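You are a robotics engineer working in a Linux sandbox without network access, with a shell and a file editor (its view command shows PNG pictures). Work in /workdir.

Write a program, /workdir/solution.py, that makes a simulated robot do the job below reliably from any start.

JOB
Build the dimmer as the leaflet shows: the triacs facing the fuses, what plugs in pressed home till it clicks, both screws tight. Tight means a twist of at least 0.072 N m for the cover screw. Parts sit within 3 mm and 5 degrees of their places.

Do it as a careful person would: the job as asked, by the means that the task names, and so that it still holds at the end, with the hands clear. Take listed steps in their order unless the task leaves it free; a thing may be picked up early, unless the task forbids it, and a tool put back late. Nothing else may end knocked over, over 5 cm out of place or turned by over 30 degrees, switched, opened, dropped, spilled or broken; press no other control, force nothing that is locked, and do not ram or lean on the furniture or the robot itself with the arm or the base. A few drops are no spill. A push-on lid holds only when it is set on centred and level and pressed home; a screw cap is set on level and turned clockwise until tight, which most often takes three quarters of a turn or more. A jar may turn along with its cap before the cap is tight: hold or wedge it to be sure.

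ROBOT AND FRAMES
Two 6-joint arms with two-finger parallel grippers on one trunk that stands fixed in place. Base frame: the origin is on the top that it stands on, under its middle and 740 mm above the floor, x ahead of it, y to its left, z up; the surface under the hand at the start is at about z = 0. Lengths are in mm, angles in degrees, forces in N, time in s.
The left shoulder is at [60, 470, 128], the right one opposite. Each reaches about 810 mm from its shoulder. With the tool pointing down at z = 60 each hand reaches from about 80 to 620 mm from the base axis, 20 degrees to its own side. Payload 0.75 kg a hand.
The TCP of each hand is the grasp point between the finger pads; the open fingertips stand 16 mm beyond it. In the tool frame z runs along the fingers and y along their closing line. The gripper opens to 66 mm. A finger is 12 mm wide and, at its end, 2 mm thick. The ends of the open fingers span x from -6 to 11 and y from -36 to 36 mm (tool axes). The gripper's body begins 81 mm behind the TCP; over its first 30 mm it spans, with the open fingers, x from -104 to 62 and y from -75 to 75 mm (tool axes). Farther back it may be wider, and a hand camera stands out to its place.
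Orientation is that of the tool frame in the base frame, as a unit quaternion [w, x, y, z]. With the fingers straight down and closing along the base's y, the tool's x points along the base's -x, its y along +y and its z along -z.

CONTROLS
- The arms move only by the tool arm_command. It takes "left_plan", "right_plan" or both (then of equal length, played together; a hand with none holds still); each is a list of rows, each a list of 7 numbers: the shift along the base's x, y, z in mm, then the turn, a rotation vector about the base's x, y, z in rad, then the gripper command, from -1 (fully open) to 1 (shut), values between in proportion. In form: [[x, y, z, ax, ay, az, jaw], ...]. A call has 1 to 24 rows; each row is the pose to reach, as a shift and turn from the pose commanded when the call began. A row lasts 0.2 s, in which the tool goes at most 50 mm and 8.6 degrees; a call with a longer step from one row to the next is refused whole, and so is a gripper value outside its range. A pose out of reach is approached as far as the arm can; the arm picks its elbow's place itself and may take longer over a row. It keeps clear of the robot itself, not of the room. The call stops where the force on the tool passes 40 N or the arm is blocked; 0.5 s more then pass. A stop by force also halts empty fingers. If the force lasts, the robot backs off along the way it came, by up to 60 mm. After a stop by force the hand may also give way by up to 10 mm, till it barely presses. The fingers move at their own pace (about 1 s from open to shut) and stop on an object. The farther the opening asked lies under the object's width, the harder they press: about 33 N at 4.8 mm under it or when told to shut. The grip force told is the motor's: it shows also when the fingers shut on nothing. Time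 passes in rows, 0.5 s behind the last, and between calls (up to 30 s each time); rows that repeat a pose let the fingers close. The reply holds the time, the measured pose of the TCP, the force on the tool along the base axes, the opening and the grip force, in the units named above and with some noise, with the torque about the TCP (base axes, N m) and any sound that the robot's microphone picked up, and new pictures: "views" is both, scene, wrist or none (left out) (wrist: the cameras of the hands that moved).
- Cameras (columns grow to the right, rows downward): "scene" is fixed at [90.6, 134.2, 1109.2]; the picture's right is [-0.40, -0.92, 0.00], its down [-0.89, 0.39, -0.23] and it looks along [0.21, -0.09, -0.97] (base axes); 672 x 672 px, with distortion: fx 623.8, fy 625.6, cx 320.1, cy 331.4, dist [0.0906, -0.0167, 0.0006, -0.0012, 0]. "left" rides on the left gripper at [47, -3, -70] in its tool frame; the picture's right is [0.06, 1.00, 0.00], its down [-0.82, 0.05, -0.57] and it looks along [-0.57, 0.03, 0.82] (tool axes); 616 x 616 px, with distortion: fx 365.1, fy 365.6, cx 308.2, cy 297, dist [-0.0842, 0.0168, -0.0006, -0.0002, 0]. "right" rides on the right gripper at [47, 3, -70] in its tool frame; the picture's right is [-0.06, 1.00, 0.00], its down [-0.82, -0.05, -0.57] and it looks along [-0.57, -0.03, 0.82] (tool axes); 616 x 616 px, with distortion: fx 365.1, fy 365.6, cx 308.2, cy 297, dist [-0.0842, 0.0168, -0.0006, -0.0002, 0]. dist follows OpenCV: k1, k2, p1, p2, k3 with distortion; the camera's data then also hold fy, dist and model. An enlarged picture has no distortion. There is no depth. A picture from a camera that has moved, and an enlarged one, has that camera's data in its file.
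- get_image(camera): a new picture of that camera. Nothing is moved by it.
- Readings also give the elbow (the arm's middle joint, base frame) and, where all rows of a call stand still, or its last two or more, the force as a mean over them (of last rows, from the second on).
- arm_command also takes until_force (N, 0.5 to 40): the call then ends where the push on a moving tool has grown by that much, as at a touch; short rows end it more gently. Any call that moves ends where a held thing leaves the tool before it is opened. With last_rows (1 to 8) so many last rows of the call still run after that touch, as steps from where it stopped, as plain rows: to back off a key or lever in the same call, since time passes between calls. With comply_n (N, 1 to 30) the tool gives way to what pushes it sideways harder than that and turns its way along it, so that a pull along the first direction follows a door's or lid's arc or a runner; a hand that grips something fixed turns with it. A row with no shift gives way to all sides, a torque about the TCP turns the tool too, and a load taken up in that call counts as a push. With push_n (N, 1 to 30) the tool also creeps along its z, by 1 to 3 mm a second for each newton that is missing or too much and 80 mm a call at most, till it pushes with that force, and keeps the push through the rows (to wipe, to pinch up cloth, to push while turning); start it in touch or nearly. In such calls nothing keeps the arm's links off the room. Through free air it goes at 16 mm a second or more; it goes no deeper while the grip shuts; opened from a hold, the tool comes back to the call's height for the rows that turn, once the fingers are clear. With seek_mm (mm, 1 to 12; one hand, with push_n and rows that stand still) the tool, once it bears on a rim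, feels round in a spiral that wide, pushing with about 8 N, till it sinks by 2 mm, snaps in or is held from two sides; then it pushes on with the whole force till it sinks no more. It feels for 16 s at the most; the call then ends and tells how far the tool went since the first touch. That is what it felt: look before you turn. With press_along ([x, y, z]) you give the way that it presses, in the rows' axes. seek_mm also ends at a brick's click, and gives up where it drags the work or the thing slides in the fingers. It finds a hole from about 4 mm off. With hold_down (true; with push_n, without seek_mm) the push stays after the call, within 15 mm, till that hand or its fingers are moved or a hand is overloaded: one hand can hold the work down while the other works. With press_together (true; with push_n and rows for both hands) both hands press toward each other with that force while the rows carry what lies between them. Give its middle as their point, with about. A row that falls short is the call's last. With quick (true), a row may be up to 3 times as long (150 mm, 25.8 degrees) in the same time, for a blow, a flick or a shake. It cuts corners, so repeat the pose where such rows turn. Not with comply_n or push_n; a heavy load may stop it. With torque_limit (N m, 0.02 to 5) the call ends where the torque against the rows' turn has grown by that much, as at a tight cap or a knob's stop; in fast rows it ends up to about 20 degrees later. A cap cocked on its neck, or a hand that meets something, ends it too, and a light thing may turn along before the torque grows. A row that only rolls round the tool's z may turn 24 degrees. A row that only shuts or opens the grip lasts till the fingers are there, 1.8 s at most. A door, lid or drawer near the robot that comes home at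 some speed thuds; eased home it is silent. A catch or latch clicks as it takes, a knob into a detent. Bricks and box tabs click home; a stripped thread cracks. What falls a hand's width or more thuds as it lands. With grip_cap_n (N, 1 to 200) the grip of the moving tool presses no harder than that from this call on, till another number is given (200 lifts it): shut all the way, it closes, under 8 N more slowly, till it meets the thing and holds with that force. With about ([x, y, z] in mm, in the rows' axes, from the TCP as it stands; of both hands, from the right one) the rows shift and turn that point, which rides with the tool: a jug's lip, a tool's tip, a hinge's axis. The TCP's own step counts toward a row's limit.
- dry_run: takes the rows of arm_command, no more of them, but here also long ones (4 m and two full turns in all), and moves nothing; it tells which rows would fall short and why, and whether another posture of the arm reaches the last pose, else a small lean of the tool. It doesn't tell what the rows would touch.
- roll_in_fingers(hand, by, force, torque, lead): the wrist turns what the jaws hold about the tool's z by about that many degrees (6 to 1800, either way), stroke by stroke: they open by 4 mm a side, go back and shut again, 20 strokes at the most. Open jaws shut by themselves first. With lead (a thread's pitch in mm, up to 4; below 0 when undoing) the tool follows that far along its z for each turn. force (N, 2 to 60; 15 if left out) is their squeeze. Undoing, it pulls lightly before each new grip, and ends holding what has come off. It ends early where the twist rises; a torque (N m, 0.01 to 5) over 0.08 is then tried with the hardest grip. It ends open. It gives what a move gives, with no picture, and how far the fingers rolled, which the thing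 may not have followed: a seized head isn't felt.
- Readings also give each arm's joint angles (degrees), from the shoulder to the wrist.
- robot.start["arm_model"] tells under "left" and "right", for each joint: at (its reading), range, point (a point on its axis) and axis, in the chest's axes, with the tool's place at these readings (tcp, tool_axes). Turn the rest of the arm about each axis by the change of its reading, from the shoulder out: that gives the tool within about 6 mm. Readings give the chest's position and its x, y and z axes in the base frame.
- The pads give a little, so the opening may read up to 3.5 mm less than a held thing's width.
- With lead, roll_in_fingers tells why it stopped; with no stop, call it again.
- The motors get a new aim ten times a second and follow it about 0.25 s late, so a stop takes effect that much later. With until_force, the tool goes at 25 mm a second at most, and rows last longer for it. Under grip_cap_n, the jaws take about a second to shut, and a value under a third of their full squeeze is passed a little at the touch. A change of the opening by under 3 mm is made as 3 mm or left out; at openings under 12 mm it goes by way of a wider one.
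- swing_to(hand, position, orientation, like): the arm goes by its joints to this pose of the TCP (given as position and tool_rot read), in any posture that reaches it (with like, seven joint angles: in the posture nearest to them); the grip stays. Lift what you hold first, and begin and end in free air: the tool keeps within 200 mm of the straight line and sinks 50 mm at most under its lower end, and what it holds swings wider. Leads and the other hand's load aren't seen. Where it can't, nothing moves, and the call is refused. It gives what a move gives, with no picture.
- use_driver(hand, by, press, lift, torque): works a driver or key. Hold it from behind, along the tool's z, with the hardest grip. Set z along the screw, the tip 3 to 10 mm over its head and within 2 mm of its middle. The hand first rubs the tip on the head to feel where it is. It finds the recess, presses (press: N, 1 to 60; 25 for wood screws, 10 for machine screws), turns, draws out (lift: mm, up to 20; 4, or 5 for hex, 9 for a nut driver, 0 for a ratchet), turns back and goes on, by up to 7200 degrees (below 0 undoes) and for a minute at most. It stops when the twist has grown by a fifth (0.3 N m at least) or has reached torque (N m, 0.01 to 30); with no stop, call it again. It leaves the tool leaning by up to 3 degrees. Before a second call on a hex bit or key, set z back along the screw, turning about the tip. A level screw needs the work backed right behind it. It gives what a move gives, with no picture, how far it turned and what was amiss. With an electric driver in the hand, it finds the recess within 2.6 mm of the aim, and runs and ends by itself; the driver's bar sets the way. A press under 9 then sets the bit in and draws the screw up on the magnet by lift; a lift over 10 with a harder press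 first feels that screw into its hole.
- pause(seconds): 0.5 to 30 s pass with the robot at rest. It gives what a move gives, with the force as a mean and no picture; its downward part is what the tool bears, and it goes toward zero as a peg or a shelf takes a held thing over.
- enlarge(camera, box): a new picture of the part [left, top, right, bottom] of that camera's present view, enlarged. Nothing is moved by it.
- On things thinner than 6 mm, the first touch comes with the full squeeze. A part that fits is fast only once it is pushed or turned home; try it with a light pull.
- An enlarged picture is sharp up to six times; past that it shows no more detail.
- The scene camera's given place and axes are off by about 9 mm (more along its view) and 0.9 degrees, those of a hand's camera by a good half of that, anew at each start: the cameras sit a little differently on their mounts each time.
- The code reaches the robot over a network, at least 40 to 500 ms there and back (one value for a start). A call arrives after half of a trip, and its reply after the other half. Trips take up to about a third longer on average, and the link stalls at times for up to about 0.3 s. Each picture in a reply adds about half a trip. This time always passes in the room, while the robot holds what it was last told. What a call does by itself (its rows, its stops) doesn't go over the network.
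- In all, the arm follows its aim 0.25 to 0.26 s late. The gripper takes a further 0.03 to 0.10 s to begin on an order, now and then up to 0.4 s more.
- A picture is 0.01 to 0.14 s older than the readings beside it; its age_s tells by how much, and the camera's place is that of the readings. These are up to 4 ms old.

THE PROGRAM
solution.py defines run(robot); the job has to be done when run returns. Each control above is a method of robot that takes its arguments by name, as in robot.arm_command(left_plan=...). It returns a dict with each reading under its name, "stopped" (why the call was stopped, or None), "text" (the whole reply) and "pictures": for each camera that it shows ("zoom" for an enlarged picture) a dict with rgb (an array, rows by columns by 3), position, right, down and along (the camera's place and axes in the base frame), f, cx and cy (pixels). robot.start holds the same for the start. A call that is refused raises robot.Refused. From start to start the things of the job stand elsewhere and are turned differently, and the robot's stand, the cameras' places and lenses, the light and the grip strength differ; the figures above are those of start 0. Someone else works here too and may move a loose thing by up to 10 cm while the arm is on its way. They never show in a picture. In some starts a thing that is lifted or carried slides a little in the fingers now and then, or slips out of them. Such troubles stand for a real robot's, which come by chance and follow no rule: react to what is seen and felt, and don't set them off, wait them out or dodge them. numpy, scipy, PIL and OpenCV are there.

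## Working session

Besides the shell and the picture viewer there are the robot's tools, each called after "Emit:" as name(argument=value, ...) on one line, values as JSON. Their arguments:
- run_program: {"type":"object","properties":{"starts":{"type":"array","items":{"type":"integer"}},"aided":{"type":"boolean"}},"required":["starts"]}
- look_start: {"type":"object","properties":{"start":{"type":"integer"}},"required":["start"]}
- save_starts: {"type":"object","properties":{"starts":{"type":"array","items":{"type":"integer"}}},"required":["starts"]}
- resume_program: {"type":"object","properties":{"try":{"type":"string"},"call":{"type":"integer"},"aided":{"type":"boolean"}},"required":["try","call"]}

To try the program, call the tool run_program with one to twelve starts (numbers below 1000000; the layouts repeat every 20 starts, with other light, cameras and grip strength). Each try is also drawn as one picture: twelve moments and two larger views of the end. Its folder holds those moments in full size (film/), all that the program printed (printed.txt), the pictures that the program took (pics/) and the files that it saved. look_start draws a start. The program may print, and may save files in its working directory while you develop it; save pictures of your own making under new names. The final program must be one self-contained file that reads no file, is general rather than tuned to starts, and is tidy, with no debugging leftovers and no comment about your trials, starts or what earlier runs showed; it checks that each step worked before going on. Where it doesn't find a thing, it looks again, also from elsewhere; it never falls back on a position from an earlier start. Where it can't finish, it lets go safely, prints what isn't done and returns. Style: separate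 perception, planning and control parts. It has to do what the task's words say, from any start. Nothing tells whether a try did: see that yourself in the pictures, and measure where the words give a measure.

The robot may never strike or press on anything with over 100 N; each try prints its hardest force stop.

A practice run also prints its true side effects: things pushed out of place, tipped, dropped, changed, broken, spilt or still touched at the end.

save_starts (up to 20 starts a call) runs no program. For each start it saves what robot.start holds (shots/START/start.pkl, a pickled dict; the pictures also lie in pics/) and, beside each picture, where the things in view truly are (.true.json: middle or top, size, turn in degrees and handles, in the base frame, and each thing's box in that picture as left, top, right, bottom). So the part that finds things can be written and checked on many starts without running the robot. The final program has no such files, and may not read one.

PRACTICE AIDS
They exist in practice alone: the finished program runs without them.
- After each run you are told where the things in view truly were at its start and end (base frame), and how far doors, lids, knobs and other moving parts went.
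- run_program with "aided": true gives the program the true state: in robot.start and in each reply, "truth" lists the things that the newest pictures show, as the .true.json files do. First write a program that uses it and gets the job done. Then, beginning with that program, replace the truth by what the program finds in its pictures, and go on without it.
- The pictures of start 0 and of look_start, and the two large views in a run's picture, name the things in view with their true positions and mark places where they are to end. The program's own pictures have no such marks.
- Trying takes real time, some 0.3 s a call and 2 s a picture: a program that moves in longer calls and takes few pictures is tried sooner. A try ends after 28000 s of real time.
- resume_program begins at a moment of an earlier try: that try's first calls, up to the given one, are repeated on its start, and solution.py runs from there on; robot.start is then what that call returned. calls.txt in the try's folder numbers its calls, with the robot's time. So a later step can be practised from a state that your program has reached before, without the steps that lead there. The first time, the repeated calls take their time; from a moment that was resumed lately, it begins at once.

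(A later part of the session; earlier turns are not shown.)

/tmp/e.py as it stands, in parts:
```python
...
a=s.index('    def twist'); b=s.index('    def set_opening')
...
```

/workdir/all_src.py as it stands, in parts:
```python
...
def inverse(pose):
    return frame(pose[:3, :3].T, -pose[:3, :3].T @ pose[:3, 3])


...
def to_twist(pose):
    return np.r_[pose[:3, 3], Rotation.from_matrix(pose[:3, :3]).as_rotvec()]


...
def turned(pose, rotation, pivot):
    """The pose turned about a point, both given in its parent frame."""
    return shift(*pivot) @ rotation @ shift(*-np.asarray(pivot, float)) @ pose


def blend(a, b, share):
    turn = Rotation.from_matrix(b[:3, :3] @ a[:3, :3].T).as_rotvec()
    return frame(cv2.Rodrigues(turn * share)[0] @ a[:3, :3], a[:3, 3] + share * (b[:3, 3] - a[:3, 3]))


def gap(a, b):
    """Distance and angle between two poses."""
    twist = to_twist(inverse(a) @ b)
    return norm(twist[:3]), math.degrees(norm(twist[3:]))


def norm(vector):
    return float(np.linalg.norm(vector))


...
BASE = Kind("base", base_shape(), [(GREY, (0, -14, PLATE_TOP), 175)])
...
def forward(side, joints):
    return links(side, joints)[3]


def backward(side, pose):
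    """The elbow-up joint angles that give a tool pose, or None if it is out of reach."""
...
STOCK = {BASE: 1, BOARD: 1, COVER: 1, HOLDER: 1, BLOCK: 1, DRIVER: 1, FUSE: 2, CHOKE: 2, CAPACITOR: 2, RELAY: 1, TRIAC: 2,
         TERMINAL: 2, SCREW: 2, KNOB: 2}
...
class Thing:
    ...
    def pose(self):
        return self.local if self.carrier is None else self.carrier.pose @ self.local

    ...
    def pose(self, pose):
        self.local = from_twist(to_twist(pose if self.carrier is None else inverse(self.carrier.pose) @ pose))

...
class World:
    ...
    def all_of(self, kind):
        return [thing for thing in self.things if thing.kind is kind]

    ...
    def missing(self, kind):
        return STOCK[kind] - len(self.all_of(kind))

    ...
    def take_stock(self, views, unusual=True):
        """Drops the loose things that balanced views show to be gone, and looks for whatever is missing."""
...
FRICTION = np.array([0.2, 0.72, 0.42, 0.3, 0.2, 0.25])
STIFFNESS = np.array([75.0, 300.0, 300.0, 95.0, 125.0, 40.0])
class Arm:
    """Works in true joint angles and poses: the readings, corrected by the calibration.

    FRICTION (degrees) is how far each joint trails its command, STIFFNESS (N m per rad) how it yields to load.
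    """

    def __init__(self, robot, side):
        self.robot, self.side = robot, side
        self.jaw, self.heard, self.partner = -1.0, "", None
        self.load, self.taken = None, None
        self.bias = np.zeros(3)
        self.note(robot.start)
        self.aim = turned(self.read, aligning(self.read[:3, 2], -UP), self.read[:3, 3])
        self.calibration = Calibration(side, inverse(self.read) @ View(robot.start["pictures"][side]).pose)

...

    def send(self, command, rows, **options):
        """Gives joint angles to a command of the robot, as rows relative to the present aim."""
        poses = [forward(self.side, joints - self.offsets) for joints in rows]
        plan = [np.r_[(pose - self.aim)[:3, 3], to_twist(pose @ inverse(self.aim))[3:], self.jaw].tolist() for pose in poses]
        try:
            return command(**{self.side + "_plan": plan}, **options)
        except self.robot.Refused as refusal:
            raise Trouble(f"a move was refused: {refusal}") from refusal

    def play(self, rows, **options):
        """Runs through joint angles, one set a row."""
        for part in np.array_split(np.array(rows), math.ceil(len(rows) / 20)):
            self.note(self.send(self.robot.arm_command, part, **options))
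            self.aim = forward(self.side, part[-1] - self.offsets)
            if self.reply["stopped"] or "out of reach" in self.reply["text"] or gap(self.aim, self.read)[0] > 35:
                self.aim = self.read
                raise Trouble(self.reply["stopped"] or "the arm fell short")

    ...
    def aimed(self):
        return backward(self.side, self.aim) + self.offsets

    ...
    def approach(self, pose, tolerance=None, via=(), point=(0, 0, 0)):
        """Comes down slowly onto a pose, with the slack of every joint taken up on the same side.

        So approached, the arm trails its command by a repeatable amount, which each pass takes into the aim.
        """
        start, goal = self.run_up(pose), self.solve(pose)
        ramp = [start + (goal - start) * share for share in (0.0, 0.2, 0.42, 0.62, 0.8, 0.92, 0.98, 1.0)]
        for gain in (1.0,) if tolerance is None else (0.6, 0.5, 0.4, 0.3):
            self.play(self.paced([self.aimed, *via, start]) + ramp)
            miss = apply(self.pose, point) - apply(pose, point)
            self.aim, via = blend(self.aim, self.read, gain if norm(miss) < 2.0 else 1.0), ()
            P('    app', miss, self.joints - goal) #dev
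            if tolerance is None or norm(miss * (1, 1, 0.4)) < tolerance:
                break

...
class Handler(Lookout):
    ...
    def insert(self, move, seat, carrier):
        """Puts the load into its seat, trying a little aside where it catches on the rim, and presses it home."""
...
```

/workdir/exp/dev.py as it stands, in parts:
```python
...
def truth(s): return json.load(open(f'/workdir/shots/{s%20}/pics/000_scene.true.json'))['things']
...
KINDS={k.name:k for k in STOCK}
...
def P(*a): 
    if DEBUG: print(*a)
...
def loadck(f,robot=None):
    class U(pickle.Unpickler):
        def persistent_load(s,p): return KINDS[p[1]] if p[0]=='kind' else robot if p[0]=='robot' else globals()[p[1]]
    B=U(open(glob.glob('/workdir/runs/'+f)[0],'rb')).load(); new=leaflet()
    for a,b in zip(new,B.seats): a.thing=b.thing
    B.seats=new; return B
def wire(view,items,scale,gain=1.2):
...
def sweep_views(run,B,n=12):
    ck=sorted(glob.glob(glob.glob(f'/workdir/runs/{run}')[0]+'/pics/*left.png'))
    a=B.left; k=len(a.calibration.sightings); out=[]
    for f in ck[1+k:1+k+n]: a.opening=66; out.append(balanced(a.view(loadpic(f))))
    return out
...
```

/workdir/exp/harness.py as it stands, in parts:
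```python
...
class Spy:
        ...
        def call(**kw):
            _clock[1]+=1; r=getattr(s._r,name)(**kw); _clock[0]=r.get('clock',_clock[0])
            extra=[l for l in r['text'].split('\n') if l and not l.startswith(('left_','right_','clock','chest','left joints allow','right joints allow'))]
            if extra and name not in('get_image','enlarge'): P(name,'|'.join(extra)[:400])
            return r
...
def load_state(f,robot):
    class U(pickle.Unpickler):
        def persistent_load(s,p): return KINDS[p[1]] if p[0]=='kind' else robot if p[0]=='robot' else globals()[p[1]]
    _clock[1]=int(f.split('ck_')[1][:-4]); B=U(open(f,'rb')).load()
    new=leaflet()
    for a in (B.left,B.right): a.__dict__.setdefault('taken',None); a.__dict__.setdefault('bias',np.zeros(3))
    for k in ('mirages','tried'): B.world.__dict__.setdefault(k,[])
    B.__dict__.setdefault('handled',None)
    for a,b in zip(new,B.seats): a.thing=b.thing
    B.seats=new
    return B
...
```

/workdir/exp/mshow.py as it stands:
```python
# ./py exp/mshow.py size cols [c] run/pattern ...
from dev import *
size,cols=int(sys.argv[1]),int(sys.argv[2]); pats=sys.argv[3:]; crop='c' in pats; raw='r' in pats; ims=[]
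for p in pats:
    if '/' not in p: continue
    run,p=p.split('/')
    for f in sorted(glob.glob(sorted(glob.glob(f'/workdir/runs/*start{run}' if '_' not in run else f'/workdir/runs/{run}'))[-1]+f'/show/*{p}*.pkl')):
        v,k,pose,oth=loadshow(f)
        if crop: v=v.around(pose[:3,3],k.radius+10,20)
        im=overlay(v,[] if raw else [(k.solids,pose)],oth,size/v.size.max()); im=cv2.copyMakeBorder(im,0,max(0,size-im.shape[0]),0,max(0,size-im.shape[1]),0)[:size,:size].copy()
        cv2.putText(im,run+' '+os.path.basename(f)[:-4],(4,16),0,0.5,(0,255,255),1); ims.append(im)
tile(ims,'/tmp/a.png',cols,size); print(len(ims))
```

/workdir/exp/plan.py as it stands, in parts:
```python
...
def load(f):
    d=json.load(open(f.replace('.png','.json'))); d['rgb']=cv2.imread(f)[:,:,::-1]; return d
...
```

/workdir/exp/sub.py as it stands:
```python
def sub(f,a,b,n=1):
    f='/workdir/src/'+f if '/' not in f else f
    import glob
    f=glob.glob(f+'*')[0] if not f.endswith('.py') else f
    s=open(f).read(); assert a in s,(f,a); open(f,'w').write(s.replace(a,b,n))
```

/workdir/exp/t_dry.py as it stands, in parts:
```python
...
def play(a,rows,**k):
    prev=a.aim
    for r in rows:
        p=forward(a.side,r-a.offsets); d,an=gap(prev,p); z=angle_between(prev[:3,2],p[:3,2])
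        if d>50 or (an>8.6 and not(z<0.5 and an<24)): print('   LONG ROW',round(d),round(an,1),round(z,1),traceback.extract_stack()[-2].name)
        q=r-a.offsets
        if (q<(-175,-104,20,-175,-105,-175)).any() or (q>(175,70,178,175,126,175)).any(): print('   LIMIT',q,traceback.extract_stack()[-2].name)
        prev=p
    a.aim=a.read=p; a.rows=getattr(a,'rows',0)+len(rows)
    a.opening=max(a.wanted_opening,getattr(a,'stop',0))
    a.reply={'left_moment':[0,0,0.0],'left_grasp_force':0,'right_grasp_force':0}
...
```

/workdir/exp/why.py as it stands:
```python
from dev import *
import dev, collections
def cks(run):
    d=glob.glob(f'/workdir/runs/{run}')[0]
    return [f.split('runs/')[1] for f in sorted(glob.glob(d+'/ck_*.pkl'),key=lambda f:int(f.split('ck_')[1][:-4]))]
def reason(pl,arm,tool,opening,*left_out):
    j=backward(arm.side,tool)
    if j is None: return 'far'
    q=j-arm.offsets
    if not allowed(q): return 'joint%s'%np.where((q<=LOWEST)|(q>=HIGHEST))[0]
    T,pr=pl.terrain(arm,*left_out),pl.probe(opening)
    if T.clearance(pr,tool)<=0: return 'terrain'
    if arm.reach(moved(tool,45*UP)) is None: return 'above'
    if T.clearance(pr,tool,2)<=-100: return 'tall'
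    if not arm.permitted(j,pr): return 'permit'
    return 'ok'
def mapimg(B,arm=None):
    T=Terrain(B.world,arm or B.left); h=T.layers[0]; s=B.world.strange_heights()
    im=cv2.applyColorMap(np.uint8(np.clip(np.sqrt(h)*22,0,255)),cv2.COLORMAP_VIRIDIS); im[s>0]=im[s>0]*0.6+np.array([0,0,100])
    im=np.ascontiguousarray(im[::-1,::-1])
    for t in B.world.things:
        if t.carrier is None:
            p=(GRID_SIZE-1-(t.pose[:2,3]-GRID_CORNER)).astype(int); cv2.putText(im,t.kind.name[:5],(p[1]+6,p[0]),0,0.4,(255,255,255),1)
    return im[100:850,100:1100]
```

```bash
cd /workdir && cat > exp/t_disc.py <<'E'
# re-run discovery on the stored sweep of runs; compare with truth
from why import *
import time
NAMES={'dimmer board':'board','ring choke':'choke','cartridge fuse':'fuse','yellow capacitor':'capacitor','triac module':'triac','terminal block':'terminal block','cover screw':'screw','black knob':'knob','dimmer cover':'cover'}
for run in sys.argv[1:]:
    B=loadck(cks(run)[0]); W=B.world; n=int(run.split('start')[1])
    W.things=W.all_of(BASE); vs=sweep_views(run,B); t=time.time(); W.take_stock(vs,unusual=False)
    bad=[]
    for th in truth(n):
        k=NAMES.get(th['name']) or ('relay' if 'relay' in th['name'] else None)
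        if k:
            d=min([norm(x.pose[:2,3]-th['centre'][:2]) for x in W.all_of(KINDS[k])],default=999)
            if d>8: bad.append((k,th['centre'],round(d)))
    print(run,'%.0fs'%(time.time()-t),'missing',[k.name for k in STOCK if W.missing(k)],bad,flush=True)
E
R=$(ls runs | grep -E "^05[02]_"); ./py exp/t_disc.py $(echo $R | cut -d' ' -f1-10) > /tmp/d1.txt 2>&1 & ./py exp/t_disc.py $(echo $R | cut -d' ' -f11-20) > /tmp/d2.txt 2>&1; wait; cat /tmp/d1.txt /tmp/d2.txt
```

```text
050_start101 16s missing [] [('screw', [383.0, 75.0, 3.0], 9)]
050_start102 16s missing [] [('board', [476.0, -68.0, 31.0], 11), ('choke', [373.0, 377.0, 7.0], 9), ('choke', [389.0, 462.0, 7.0], 9), ('cover', [495.0, 397.0, 41.0], 11), ('screw', [369.0, 303.0, 3.0], 13)]
050_start103 15s missing [] []
050_start104 16s missing [] []
050_start105 17s missing [] [('board', [489.0, -50.0, 31.0], 10), ('capacitor', [349.0, 60.0, 6.0], 8), ('knob', [269.0, 78.0, 9.0], 8), ('terminal block', [331.0, -106.0, 7.0], 9), ('screw', [392.0, -10.0, 3.0], 161)]
050_start106 17s missing [] [('board', [476.0, -38.0, 31.0], 15), ('choke', [216.0, 250.0, 7.0], 8), ('cover', [491.0, 442.0, 41.0], 10), ('capacitor', [119.0, 135.0, 6.0], 9), ('terminal block', [412.0, 62.0, 7.0], 13), ('knob', [171.0, 214.0, 9.0], 9), ('triac', [281.0, 50.0, 9.0], 12), ('capacitor', [201.0, -137.0, 6.0], 15), ('terminal block', [279.0, -57.0, 7.0], 14), ('knob', [221.0, -79.0, 9.0], 14), ('screw', [310.0, 353.0, 3.0], 12)]
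050_start107 16s missing [] [('board', [378.0, -62.0, 31.0], 27), ('choke', [267.0, 353.0, 7.0], 17), ('choke', [317.0, 314.0, 7.0], 19), ('cover', [447.0, 412.0, 41.0], 20), ('fuse', [250.0, 417.0, 11.0], 16), ('triac', [89.0, 309.0, 9.0], 17), ('capacitor', [175.0, 108.0, 6.0], 22), ('terminal block', [125.0, 111.0, 7.0], 22), ('knob', [146.0, 176.0, 9.0], 20), ('screw', [195.0, 160.0, 3.0], 17), ('fuse', [285.0, 444.0, 11.0], 17), ('triac', [438.0, 270.0, 9.0], 21), ('capacitor', [256.0, 301.0, 6.0], 18), ('terminal block', [134.0, 63.0, 7.0], 22), ('knob', [153.0, -35.0, 9.0], 25), ('screw', [438.0, 84.0, 3.0], 27)]
050_start108 15s missing [] []
050_start109 15s missing [] [('board', [465.0, -19.0, 31.0], 19), ('choke', [202.0, 412.0, 7.0], 8), ('choke', [199.0, 180.0, 7.0], 11), ('cover', [487.0, 443.0, 41.0], 14), ('triac', [169.0, 247.0, 9.0], 10), ('capacitor', [480.0, 145.0, 6.0], 17), ('terminal block', [321.0, 42.0, 7.0], 16), ('knob', [154.0, 66.0, 9.0], 14), ('triac', [353.0, 499.0, 9.0], 9), ('capacitor', [217.0, 81.0, 6.0], 12), ('terminal block', [138.0, -25.0, 7.0], 16), ('knob', [228.0, -36.0, 9.0], 17), ('screw', [504.0, 303.0, 3.0], 12)]
050_start110 15s missing [] []
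052_start111 16s missing [] [('choke', [335.0, 398.0, 7.0], 12), ('choke', [53.0, 346.0, 7.0], 10), ('cover', [445.0, 397.0, 41.0], 11), ('fuse', [245.0, 484.0, 11.0], 11), ('screw', [311.0, -25.0, 3.0], 8), ('fuse', [288.0, 477.0, 11.0], 11), ('triac', [236.0, 334.0, 9.0], 10), ('capacitor', [115.0, 147.0, 6.0], 9), ('terminal block', [174.0, 130.0, 7.0], 9), ('screw', [437.0, 55.0, 3.0], 8)]
052_start112 15s missing ['knob'] [('board', [436.0, 6.0, 31.0], 11), ('choke', [372.0, 397.0, 7.0], 8), ('cover', [491.0, 453.0, 41.0], 9), ('knob', [179.0, -129.0, 9.0], 233), ('screw', [287.0, 382.0, 3.0], 10), ('terminal block', [243.0, 47.0, 7.0], 8), ('knob', [305.0, 56.0, 9.0], 9), ('screw', [487.0, 128.0, 3.0], 11)]
052_start113 16s missing [] [('board', [490.0, -3.0, 31.0], 27), ('choke', [232.0, 60.0, 7.0], 23), ('choke', [260.0, 407.0, 7.0], 17), ('cover', [495.0, 459.0, 41.0], 19), ('fuse', [270.0, 502.0, 11.0], 15), ('triac', [332.0, 557.0, 9.0], 15), ('capacitor', [88.0, -29.0, 6.0], 24), ('terminal block', [270.0, -37.0, 7.0], 26), ('knob', [323.0, 24.0, 9.0], 24), ('screw', [237.0, 111.0, 3.0], 26), ('fuse', [306.0, 477.0, 11.0], 16), ('triac', [388.0, 427.0, 9.0], 17), ('capacitor', [474.0, 130.0, 6.0], 24), ('terminal block', [299.0, -88.0, 7.0], 27), ('knob', [78.0, 122.0, 9.0], 20), ('screw', [235.0, 368.0, 3.0], 15)]
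052_start114 16s missing [] [('board', [468.0, -46.0, 31.0], 14), ('cover', [449.0, 515.0, 41.0], 9), ('triac', [482.0, 366.0, 9.0], 10), ('capacitor', [234.0, -118.0, 6.0], 14), ('terminal block', [94.0, -4.0, 7.0], 12), ('knob', [251.0, 5.0, 9.0], 11), ('screw', [424.0, 368.0, 3.0], 9), ('fuse', [279.0, 440.0, 11.0], 9), ('capacitor', [183.0, 13.0, 6.0], 12), ('knob', [104.0, 102.0, 9.0], 9)]
052_start115 18s missing [] [('board', [454.0, -123.0, 31.0], 19), ('choke', [118.0, 150.0, 7.0], 14), ('choke', [228.0, 326.0, 7.0], 11), ('cover', [422.0, 416.0, 41.0], 13), ('fuse', [227.0, 446.0, 11.0], 11), ('triac', [259.0, 382.0, 9.0], 13), ('capacitor', [286.0, -26.0, 6.0], 18), ('terminal block', [152.0, 34.0, 7.0], 15), ('knob', [72.0, 97.0, 9.0], 14), ('screw', [269.0, 296.0, 3.0], 12), ('fuse', [271.0, 449.0, 11.0], 11), ('triac', [174.0, 312.0, 9.0], 11), ('capacitor', [151.0, 97.0, 6.0], 16), ('terminal block', [401.0, -2.0, 7.0], 18), ('knob', [161.0, -122.0, 9.0], 17), ('screw', [215.0, -8.0, 3.0], 19)]
052_start116 19s missing [] []
052_start117 17s missing [] [('board', [421.0, -96.0, 31.0], 12), ('cover', [445.0, 397.0, 41.0], 10), ('capacitor', [128.0, -72.0, 6.0], 9), ('terminal block', [130.0, 44.0, 7.0], 8), ('knob', [176.0, 212.0, 9.0], 8), ('terminal block', [289.0, -74.0, 7.0], 11), ('knob', [437.0, 80.0, 9.0], 11)]
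052_start118 16s missing [] [('board', [503.0, -1.0, 31.0], 10), ('choke', [228.0, 280.0, 7.0], 12), ('choke', [273.0, 369.0, 7.0], 11), ('cover', [469.0, 456.0, 41.0], 11), ('fuse', [263.0, 468.0, 11.0], 11), ('triac', [191.0, 214.0, 9.0], 11), ('capacitor', [205.0, 8.0, 6.0], 11), ('terminal block', [277.0, -108.0, 7.0], 10), ('knob', [132.0, 203.0, 9.0], 10), ('screw', [367.0, 53.0, 3.0], 15), ('fuse', [307.0, 471.0, 11.0], 11), ('triac', [122.0, 277.0, 9.0], 11), ('capacitor', [344.0, -12.0, 6.0], 10), ('terminal block', [121.0, -9.0, 7.0], 10), ('knob', [252.0, 69.0, 9.0], 11), ('screw', [293.0, 70.0, 3.0], 90)]
052_start119 17s missing [] [('board', [438.0, -37.0, 31.0], 18), ('choke', [312.0, 415.0, 7.0], 11), ('choke', [218.0, 319.0, 7.0], 10), ('cover', [445.0, 397.0, 41.0], 13), ('fuse', [283.0, 472.0, 11.0], 10), ('capacitor', [169.0, 125.0, 6.0], 9), ('knob', [120.0, -84.0, 9.0], 15), ('screw', [220.0, -25.0, 3.0], 16), ('fuse', [323.0, 492.0, 11.0], 10), ('triac', [334.0, 344.0, 9.0], 12), ('capacitor', [300.0, -126.0, 6.0], 18), ('terminal block', [138.0, 241.0, 7.0], 8), ('knob', [230.0, 21.0, 9.0], 14), ('screw', [296.0, -16.0, 3.0], 12)]
052_start122 16s missing [] [('board', [476.0, -68.0, 31.0], 12), ('choke', [389.0, 462.0, 7.0], 10), ('cover', [495.0, 397.0, 41.0], 11), ('knob', [338.0, -20.0, 9.0], 8), ('knob', [151.0, -96.0, 9.0], 9), ('screw', [369.0, 303.0, 3.0], 11)]
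```

```bash
cd /workdir && python3 - <<'E'
import sys; sys.path.insert(0,'/workdir/exp')
from sub import sub
sub('g_',"OFFSET_SPREAD = np.array([0.6,","OFFSET_SPREAD = np.array([1.3,")
E
./lg 052_start122 "stops so far: 1$|twist |unwind" | sed -n '/STEP 18/,/STEP 21/p' | cut -c1-170; ./py exp/mshow.py 400 4 122/09*held 122/10*held 122/11*held
```

```text
[894|1916] STEP 18 tighten the screw
[898|1928] measure screwdriver 0.51 123 0.85 [-0.73 -0.04 -0.49] [0.68 2.87 -0.27]
[901|1936] at grasp [-0.37 0.88 -1.56 -0.28 -0.01 -0.11] [1.2 0.1 1.3]
[902|1938] gripped 32.5 32 30.2
[906|1952] swivelled [2.56 -0.48 3.62] [0.5 -1.6 3.9] 31.5
[908|1955] held screwdriver 0.87 219 [1.46 -0.27 -0.17 -5.91 -0.83 -3.04] 31.5
[912|1967] held screwdriver 0.83 217 [-0.12 0.01 -0.01 0.19 -0.05 -0.53] 31.5
[912|1967] carrier cover 0.99 462 [0.07 -0.17 -0.06 0.07 -0.14 -0.09]
[916|1978] driver in [1.12 17.27 187.46] [0.41 1.38 -1.9] [2. -0.8 12.2] [-35.11 2.02 83.43 0.79 90.88 -100.33]
[919|1981] twisted True [0.6 0.37 -2.88] [-2.7 1.3 6.2] [0.2, 0.16, 0.35] [-34.32 1.84 83.84 -1.07 90.37 -78.28]
[921|1984] out [-6.5 4.1 -6.8] [-0.11, -0.19, 0.03]
[921|1984] CHECKPOINT 921
[921|1984] STEP 19 tighten the screw
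[923|1989] held screwdriver 0.82 206 [-0.02 0.02 0.05 -0.01 -0.06 -0.07] 31.5
[923|1989] carrier cover 0.88 187 [-0.6 1.52 -0.09 -0.02 0.13 -0.09]
[926|1998] driver in [0.92 17.32 187.51] [-0.1 0.68 -1.72] [5.7 -6.3 10.9] [-50.28 24.06 52.11 0.51 98.29 -99.89]
[953|2023] twisted False [-5.61 15.5 -4.07] [3.8 -4.8 3.1] [0.12, 0.17, 0.01] [-50.32 29.16 44.11 1.36 110.99 105.36]
[954|2025] out [-4.7 8.2 -5.9] [-0.11, -0.03, -0.04]
[957|2035] held screwdriver 0.89 198 [-0. 0.03 -0.09 0.95 -2.19 0.56] 31.5
[957|2035] carrier cover 0.88 193 [-0.18 -0.07 -0.05 -0.04 0.14 -0.03]
[961|2046] driver in [-5.89 14.41 187.52] [1.82 -1.14 -0.42] [5.2 -6.2 12.] [-50.39 23.86 52.23 -0.38 98.12 -100.05]
[986|2070] twisted False [-6.41 12.86 -3.37] [3. -3.7 2.5] [0.12, 0.17, 0.01] [-50.44 29.18 43.93 1.87 110.38 99.73]
[987|2072] out [-8.7 8.8 -8.9] [-0.21, -0.07, 0.02]
[990|2082] held screwdriver 0.85 189 [-0. -0.07 -0.07 1.28 -2.26 -0.16] 31.4
[990|2082] carrier cover 0.9 177 [0.29 -0.08 -0.04 -0.07 0.1 -0.]
[992|2088] driver in [-12.71 10.49 187.3] [1.13 1.89 -1.73] [4.7 -6.3 12.5] [-50.33 23.67 52.8 -1.38 98.46 -100.27]
[1018|2113] twisted False [-7.16 15.75 -2.64] [1.6 -0.4 1.4] [0.1, 0.12, -0.05] [-50.32 28.84 44.41 2.9 109.59 102.92]
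[1019|2115] out [-7.9 9.4 -8.8] [-0.2, -0.07, -0.03]
[1022|2124] held screwdriver 0.83 191 [-0.05 0.08 -0. 0.77 -1.99 0.56] 31.2
[1022|2124] carrier cover 0.93 177 [-0.07 0.21 -0.05 -0.04 0.1 0.02]
[1025|2133] driver in [-18.88 8.07 186.81] [1.14 -0.51 -0.18] [5.2 -7.4 10.9] [-50.34 24.25 51.63 -2.54 99.21 -100.46]
[1050|2158] twisted False [-5.29 15.33 -3.93] [2.6 -2.6 1.9] [0.14, 0.17, 0.04] [-50.09 29.34 43.88 3.64 109.27 100.4]
[1052|2161] out [-9.5 9.3 -8.] [-0.19, -0.03, -0.03]
[1055|2170] held screwdriver 0.81 161 [-0.19 -0.02 0.17 1.07 -2.08 0.74] 31.2
[1055|2170] carrier cover 0.95 167 [0.24 0.01 0.01 -0. 0.1 0.01]
[1055|2170] TROUBLE 19 tighten the screw the screwdriver is askew in the fingers
[1060|2186] swivelled [1.58 2.27 2.89] [-1.2 1.4 4.1] 31.2
[1066|2199] carrier cover 0.95 855 [0.65 -0.82 -0.2 -0.2 0.13 0.15]
[1069|2207] measure screwdriver 0.54 119 0.81 [-0.84 -0.01 0.16] [4.38 -0.38 -0.27]
[1072|2215] at grasp [0.04 0.71 -2.76 -0.46 -0.07 0.3] [1.6 0.2 4.3]
[1073|2216] gripped 32.5 32 30.0
[1077|2231] swivelled [1.54 0.17 2.25] [0.4 -1. 3.9] 31.7
[1079|2234] held screwdriver 0.89 218 [2.94 -0.34 -0.74 -5.25 -0.91 -5.06] 31.7
[1083|2246] held screwdriver 0.83 200 [-0.08 0.1 -0.02 -0.01 -0.23 -0.6] 31.7
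[1083|2246] carrier cover 0.89 168 [-1.2 0.63 -0.09 -0.2 0.09 -0.16]
[1087|2258] driver in [2.05 16. 188.2] [-0.13 1.65 -1.63] [5.8 -5.6 11.8] [-50.37 24.1 51.89 0.85 98.85 -99.93]
[1112|2282] twisted False [-6.6 15.02 -2.21] [1.3 0. 0.9] [0.08, 0.17, -0.01] [-50.14 28.84 44.13 0.5 110.98 99.33]
[1113|2284] out [-9. 10.4 -8.4] [-0.21, -0.07, 0.0]
[1116|2294] held screwdriver 0.85 188 [-0.04 -0.04 -0.08 1.26 -2.55 -0.05] 31.5
[1116|2294] carrier cover 0.88 191 [0.45 0.21 -0.02 -0.05 0.1 0.01]
[1121|2308] driver in [-5.76 12.11 188.27] [1.6 -1.18 -0.27] [5.1 -6.6 11.2] [-50.43 24.01 51.82 -0.4 98.73 -100.13]
[1146|2332] twisted False [-6.98 14.66 -2.93] [1.5 -1.9 1.2] [0.12, 0.19, -0.04] [-50.38 29.39 43.36 1.83 110.64 100.02]
[1147|2334] out [-8.4 9.4 -8.7] [-0.21, -0.08, -0.01]
[1150|2344] held screwdriver 0.8 178 [-0.07 -0.02 -0.04 1.06 -2.81 0.99] 31.4
[1150|2344] carrier cover 0.9 182 [-0.23 -0.13 -0.28 -0.06 0.06 0.]
[1152|2351] driver in [-14.56 8.65 187.84] [0.67 1.93 -2.55] [5.5 -6.3 10.8] [-50.27 23.55 53.05 -1.79 98.55 -100.54]
[1177|2375] twisted False [-7.44 15.9 -2.21] [2.7 -3.3 2.3] [0.07, 0.18, 0.04] [-50.26 28.59 44.63 3. 109.3 100.15]
[1179|2378] out [-9.6 10.6 -8.3] [-0.2, -0.08, -0.03]
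[1182|2387] held screwdriver 0.78 155 [-0.12 -0.05 0.14 0.94 -2.18 1.73] 31.4
[1182|2387] carrier cover 0.94 175 [0.07 0.17 -0.02 -0.01 0.12 0.01]
[1184|2393] driver in [-21.5 5.14 187.34] [0.57 1.1 -2.61] [6.1 -7.3 11.4] [-50.2 24.39 51.73 -3.09 99.7 -100.43]
[1210|2419] twisted False [-5.82 14.2 -3.24] [1.4 -1.8 1.2] [0.16, 0.12, 0.03] [-50.32 29. 44.19 4.09 108.34 103.5]
[1212|2422] out [-8.8 9.9 -8.6] [-0.21, -0.1, 0.01]
[1215|2431] held screwdriver 0.74 148 [-0.15 -0.07 0.24 0.42 -1.46 1.46] 31.2
[1215|2431] carrier cover 1.0 152 [0.19 -0.06 -0.01 -0.06 0.1 -0.03]
[1215|2431] TROUBLE 19 tighten the screw the screwdriver is askew in the fingers
[1219|2443] swivelled [1.52 1.91 4.48] [1. -0.1 2.9] 31.2
[1225|2452] carrier cover 0.95 859 [0.42 -0.79 0.09 0.05 -0.21 0.16]
[1227|2457] measure screwdriver 0.66 180 0.9 [-0.13 -0.02 -0.] [3.02 -1.78 1.85]
[1229|2462] at grasp [2.5 -0.86 -2.78 0.2 0.31 0.28] [0.2 0.4 4.6]
[1230|2463] gripped 32.1 32 29.1
[1234|2478] swivelled [1.46 0.39 2.53] [-0.2 -0.8 3.3] 31.5
[1236|2481] held screwdriver 0.85 227 [-4.46 -0.07 1.73 3.11 2.22 -2.79] 31.5
[1239|2488] held screwdriver 0.8 212 [-0.03 -0.01 0.03 -0.21 0.21 -0.41] 31.5
[1239|2488] carrier cover 0.91 230 [-0.56 0.41 -0.16 -0.09 0.15 -0.16]
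[1241|2494] driver in [4.44 -9.09 189.61] [0.25 0.54 -2.47] [5.5 -7.9 10.5] [-50.32 24.63 50.97 0.37 103.04 -100.01]
[1266|2518] twisted False [-5.93 13.91 -2.66] [2.3 -3.3 2.2] [0.18, 0.1, 0.0] [-50.27 29.05 43.62 -0.42 107.52 98.81]
[1267|2520] out [-7.8 9.9 -8.5] [-0.13, -0.18, 0.06]
[1270|2530] held screwdriver 0.78 195 [-0.04 0.04 -0.08 -0.23 -2.87 1.24] 31.4
[1270|2530] carrier cover 0.85 226 [0.17 0.12 -0.11 -0.09 0.26 -0.03]
[1273|2538] driver in [-4.24 -8.4 189.48] [0.69 -0.67 -2.51] [6.4 -7.6 9.6] [-50.42 24.6 51.06 -0.84 102.44 -100.25]
[1281|2546] twisted True [-4.44 -0.8 -2.9] [-4.8 4.8 -5.1] [-0.11, -0.09, 0.42] [-49.25 25.01 50.47 -1.48 103.47 -37.92]
[1283|2549] out [-7.7 8.2 -7.4] [-0.18, -0.09, -0.02]
[1283|2549] CHECKPOINT 1283
[1283|2549] STEP 20 put the screwdriver back
[1286|2561] swivelled [0.04 1.91 3.23] [0.9 0.3 2.4] 31.2
[1290|2569] driver lies 0.0 0.0001145998329103289
[1290|2569] CHECKPOINT 1290
[1290|2569] STEP 21 fit the knob
24
```

View /tmp/a.png

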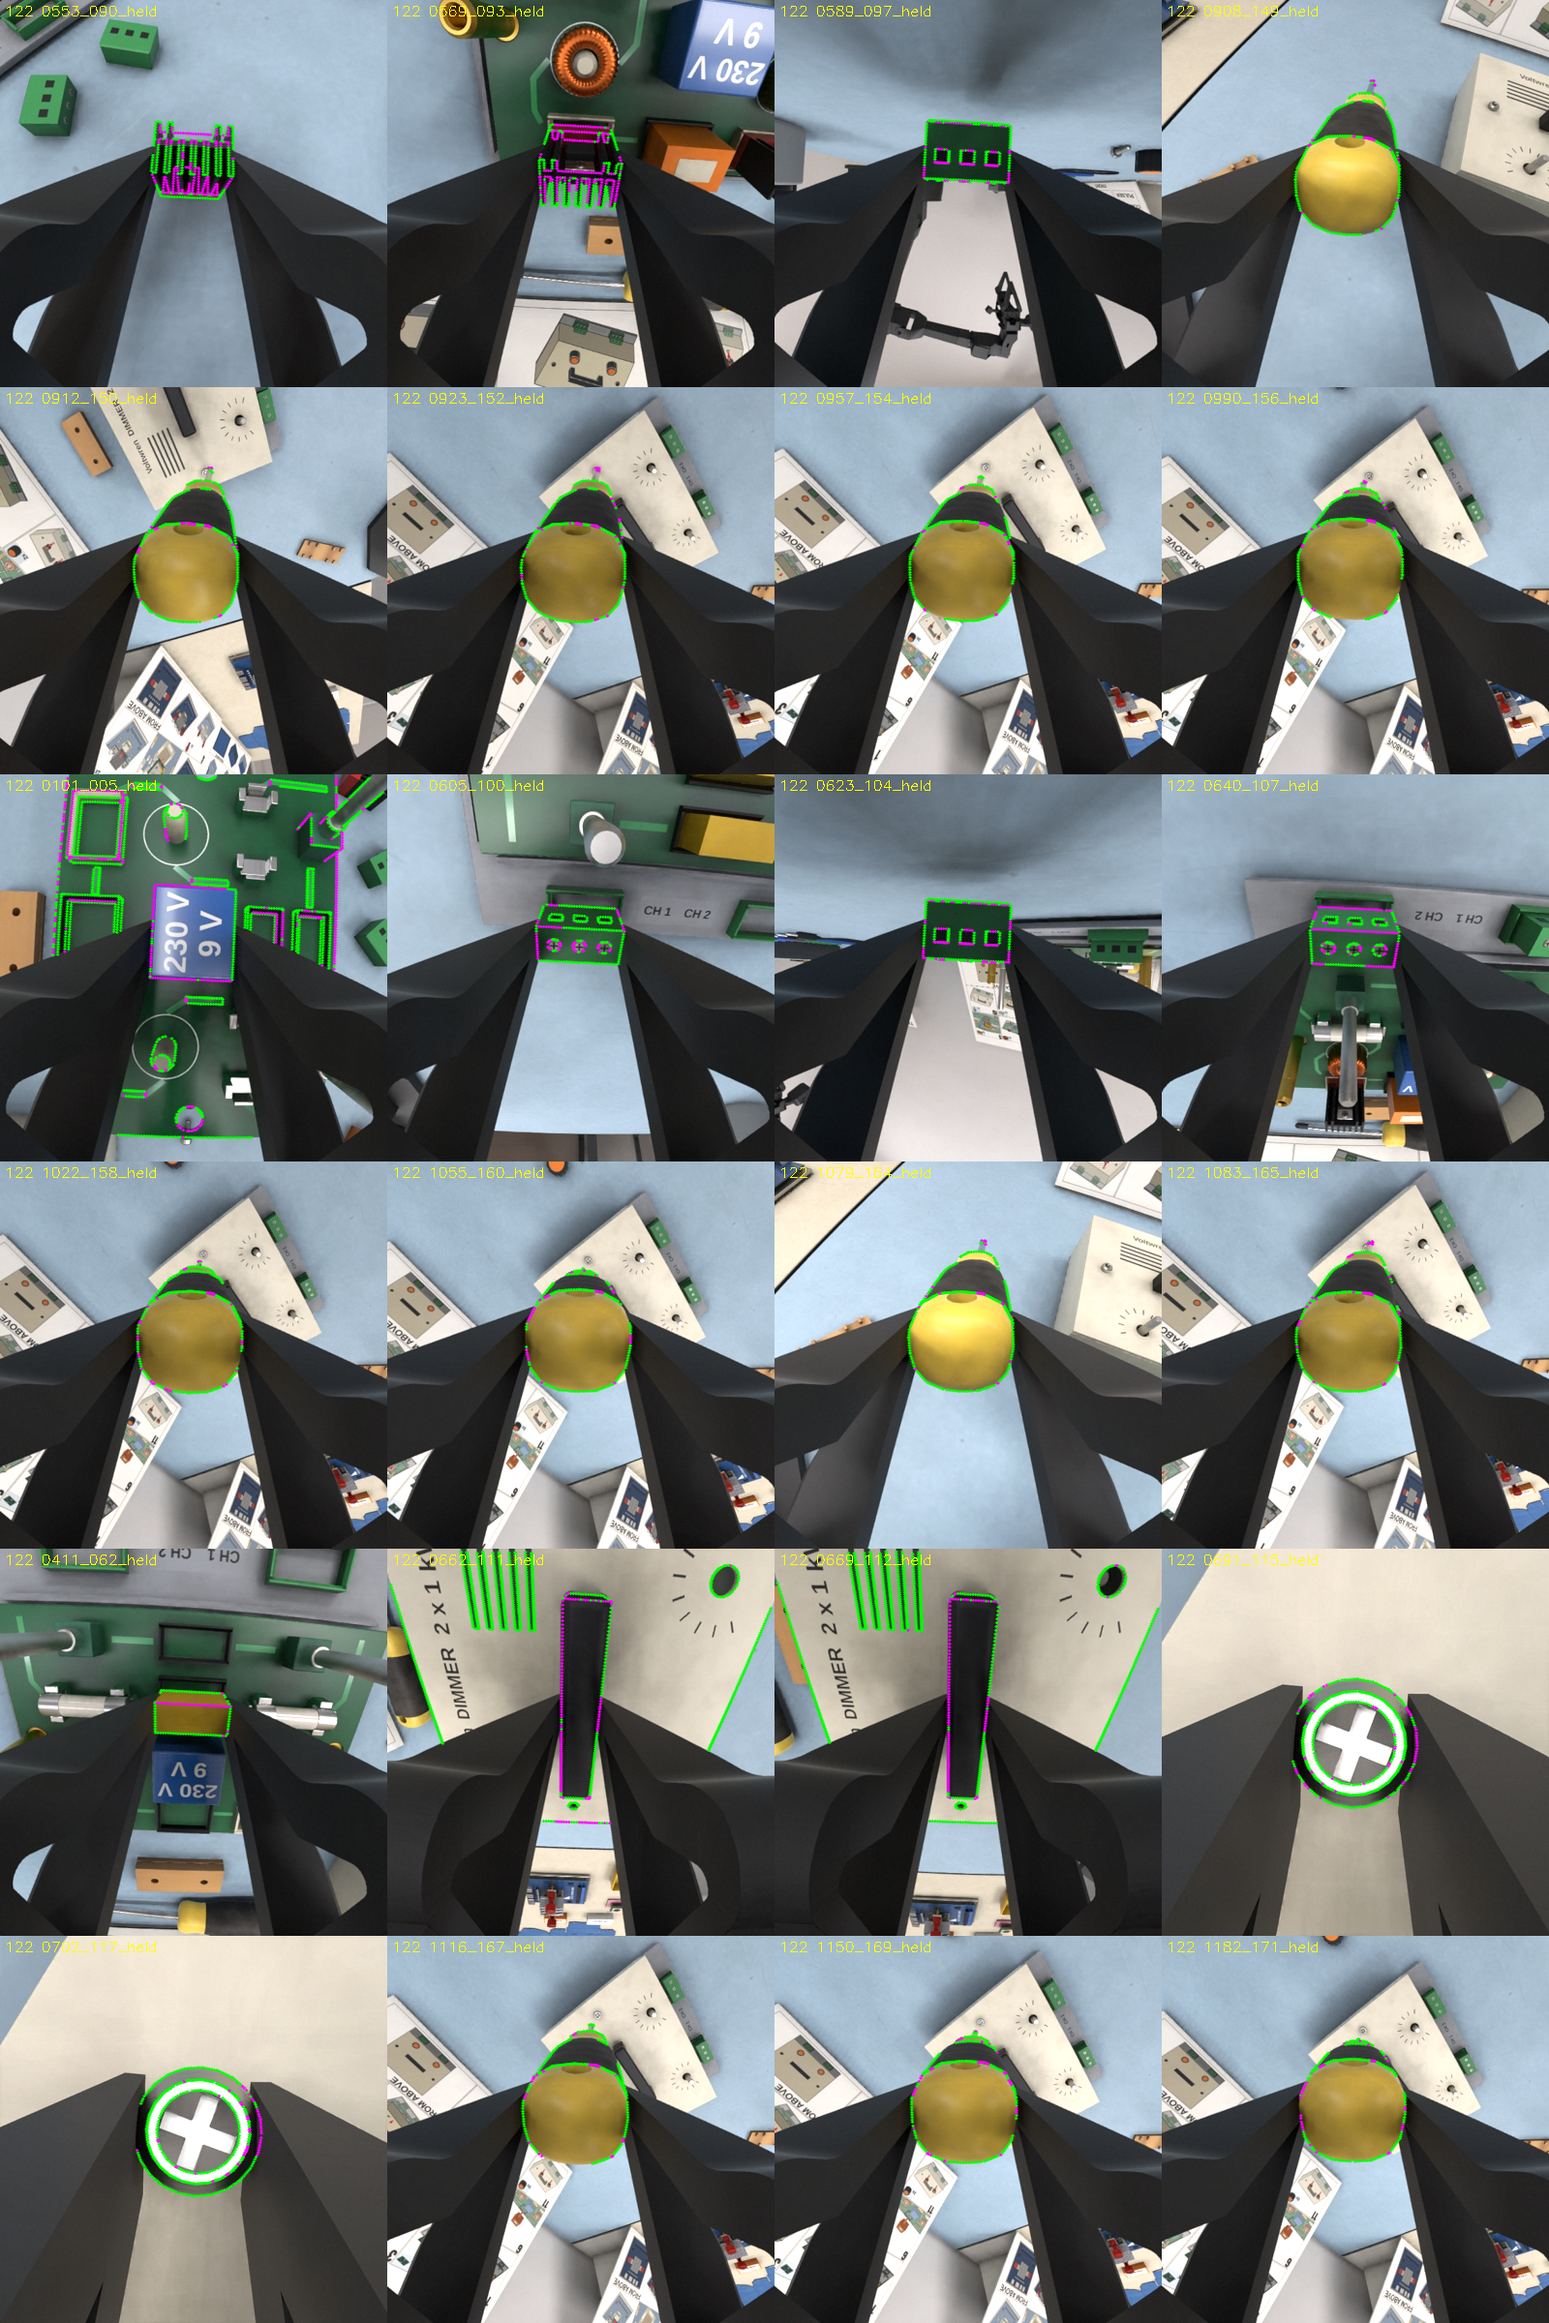

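```bash
cd /workdir && ./lg 052_start122 "stops so far: 1$" | sed -n '/^\[926|/,/^\[954|/p' | cut -c1-120 | awk 'NR%2==1'; grep -A3 -B3 "^\[924|\|^\[925|" runs/052_start122/log.txt | grep app; echo; grep -h "twisted" runs/05[02]*/log.txt | sed -E 's/ +/ /g' | cut -c1-150 | awk '{print $3}' | sort | uniq -c; for r in runs/05[02]*; do echo -n "$r: "; grep -E "driver in|twisted" $r/log.txt | sed -E 's/.*driver in.*\] +\[(.*)\]$/in \1/; s/.*twisted (True|False).*\] +\[(.*)\]$/\1 \2/' | awk '{if($1=="in"){e=$4;s=$7}else{printf "%s(e%.0f,%.0f) ",substr($1,1,1),e,$7-s}}'; echo; done
```

```text
[926|1998] driver in [0.92 17.32 187.51] [-0.1 0.68 -1.72] [5.7 -6.3 10.9] [-50.28 24.06 52.11 0.51 98.29 -99.89]
[928|1999] twist 184.0 0.02 [4.1 -6.2 11.6] [371.81 94.28 61.93]
[930|2001] twist 168.0 0.05 [-4.2 4.9 -3.1] [372.24 94.18 61.79]
[932|2003] twist 152.0 0.04 [-3.6 3.7 -3.2] [370.36 94.08 61.77]
[934|2005] twist 136.0 0.09 [-4.2 5.8 -4.9] [369.69 95.03 62.06]
[936|2007] twist 120.0 0.1 [-3.9 6.1 -3.6] [368.41 96.88 62.07]
[938|2009] twist 109.0 0.05 [-4.5 6. -4.4] [368.29 98.03 62.11]
[940|2011] twist 93.0 0.13 [-5.2 9.1 -5.1] [367.76 99.52 62.97]
[942|2012] twist 82.0 0.05 [-7.6 8.8 -7.1] [361.6 99.08 61.34]
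[944|2014] twist 66.0 -0.01 [0.9 -0.4 0.9] [360.22 101.23 61.65]
[946|2016] twist 50.0 0.06 [-7.8 8.6 -6.9] [360.45 103.43 62.09]
[948|2018] twist 34.0 0.03 [-8.3 9.2 -7.6] [361.17 105.4 61.55]
[950|2020] twist 18.0 -0.01 [1.2 -1.1 0.] [362.53 105.73 62.31]
[952|2022] twist 2.0 -0.01 [0.3 0.7 -1.3] [365.97 107.82 59.93]
[953|2023] twisted False [-5.61 15.5 -4.07] [3.8 -4.8 3.1] [0.12, 0.17, 0.01] [-50.32 29.16 44.11 1.36 110.99 105.36]
[924|1992]     app [-0.74  1.16  0.9 ] [ 0.03  0.41 -0.87 -0.01  0.81 -0.19]
[925|1994]     app [-0.06 -0.06  0.61] [ 0.11 -0.37  0.51 -0.15 -0.34 -0.1 ]

     12 False
     28 True
runs/050_start101: T(e89,46) T(e60,38) 
runs/050_start102: T(e84,54) T(e45,22) 
runs/050_start103: T(e88,62) T(e59,30) 
runs/050_start104: 
runs/050_start105: T(e89,81) T(e60,62) 
runs/050_start106: T(e90,6) T(e61,32) 
runs/050_start107: T(e90,86) T(e56,14) 
runs/050_start108: T(e89,84) T(e60,54) 
runs/050_start109: T(e89,35) T(e61,33) 
runs/050_start110: T(e89,88) T(e61,70) 
runs/052_start111: 
runs/052_start112: 
runs/052_start113: 
runs/052_start114: F(e89,202) F(e89,202) F(e89,204) T(e89,89) T(e62,46) 
runs/052_start115: T(e92,14) T(e57,30) 
runs/052_start116: 
runs/052_start117: T(e91,82) T(e58,20) 
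runs/052_start118: 
runs/052_start119: T(e93,64) T(e59,81) 
runs/052_start122: T(e83,22) F(e52,205) F(e52,200) F(e53,203) F(e52,201) F(e52,199) F(e52,200) F(e53,201) F(e52,204) F(e51,199) T(e51,62) 
```

```bash
cd /workdir && grep -n "\.aim\b" src/*.py exp/t_dry.py exp/dev.py exp/harness.py | cut -c1-170; cat > /tmp/e5.py <<'E'
from sub import sub
sub('j_','''    FRICTION (degrees) is how far each joint trails its command, STIFFNESS (N m per rad) how it yields to load.
''','''    FRICTION (degrees) is how far each joint trails its command, STIFFNESS (N m per rad) how it yields to load.
    `command` is the pose last sent to the robot; it lies ahead of the joint angles aimed at by `lead`.
''')
sub('j_','''        self.bias = np.zeros(3)
''','''        self.bias, self.lead = np.zeros(3), np.zeros(6)
''')
sub('j_',"        self.aim = turned(self.read,","        self.command = turned(self.read,")
sub('j_','''    def send(self, command, rows, **options):
        """Gives joint angles to a command of the robot, as rows relative to the present aim."""
        poses = [forward(self.side, joints - self.offsets) for joints in rows]
        plan = [np.r_[(pose - self.aim)[:3, 3], to_twist(pose @ inverse(self.aim))[3:], self.jaw].tolist() for pose in poses]
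        try:
            return command(**{self.side + "_plan": plan}, **options)
''','''    def command_for(self, joints):
        return forward(self.side, joints - self.offsets + self.lead)

    def send(self, call, rows, **options):
        """Gives joint angles to a call of the robot, as rows relative to the present command."""
        plan = [np.r_[(pose - self.command)[:3, 3], to_twist(pose @ inverse(self.command))[3:], self.jaw].tolist()
                for pose in map(self.command_for, rows)]
        try:
            return call(**{self.side + "_plan": plan}, **options)
''')
sub('j_','''            self.aim = forward(self.side, part[-1] - self.offsets)
            if self.reply["stopped"] or "out of reach" in self.reply["text"] or gap(self.aim, self.read)[0] > 35:
                self.aim = self.read
''','''            self.command = self.command_for(part[-1])
            if self.reply["stopped"] or "out of reach" in self.reply["text"] or gap(self.command, self.read)[0] > 45:
                self.command, self.lead = self.read, np.zeros(6)
''')
sub('j_',"return backward(self.side, self.aim) + self.offsets","return backward(self.side, self.command) + self.offsets - self.lead")
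sub('j_',"which each pass takes into the aim.","which each pass takes into the lead.")
sub('j_',"self.aim, via = blend(self.aim, self.read, gain if norm(miss) < 2.0 else 1.0), ()",
 "self.lead, via = self.lead + (gain if norm(miss) < 2.0 else 1.0) * (goal - self.joints), ()")
sub('j_',"P('    app', miss, self.joints - goal)","P('    app', miss, self.joints - goal, self.lead)")
sub('/workdir/exp/t_dry.py',"prev=a.aim","prev=a.command")
sub('/workdir/exp/t_dry.py',"a.aim=a.read=p","a.command=a.read=p")
sub('/workdir/exp/dev.py',"    B.seats=new; return B","    for a in (B.left,B.right): a.__dict__.setdefault('lead',np.zeros(6)); a.__dict__.setdefault('command',a.__dict__.get('aim'))\n    B.seats=new; return B")
sub('/workdir/exp/harness.py',"a.__dict__.setdefault('taken',None);","a.__dict__.setdefault('lead',np.zeros(6)); a.__dict__.setdefault('command',a.__dict__.get('aim')); a.__dict__.setdefault('taken',None);")
E
./py /tmp/e5.py; ./py exp/t_dry.py 0 052_start111 | tail -3; ./res - 0 ""
```

```text
src/j_arm.py:21:        self.aim = turned(self.read, aligning(self.read[:3, 2], -UP), self.read[:3, 3])
src/j_arm.py:87:        plan = [np.r_[(pose - self.aim)[:3, 3], to_twist(pose @ inverse(self.aim))[3:], self.jaw].tolist() for pose in poses]
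src/j_arm.py:97:            self.aim = forward(self.side, part[-1] - self.offsets)
src/j_arm.py:98:            if self.reply["stopped"] or "out of reach" in self.reply["text"] or gap(self.aim, self.read)[0] > 35:
src/j_arm.py:99:                self.aim = self.read
src/j_arm.py:104:        return backward(self.side, self.aim) + self.offsets
src/j_arm.py:148:            self.aim, via = blend(self.aim, self.read, gain if norm(miss) < 2.0 else 1.0), ()
exp/t_dry.py:9:    prev=a.aim
exp/t_dry.py:16:    a.aim=a.read=p; a.rows=getattr(a,'rows',0)+len(rows)
exp/dev.py:43:        def play(rows,a=a,**k): a.aim=a.read=forward(a.side,rows[-1]-a.offsets); a.rows=getattr(a,'rows',0)+len(rows)
052_start111 0 moves 30 rows 4603 0 asked 92 42s
```

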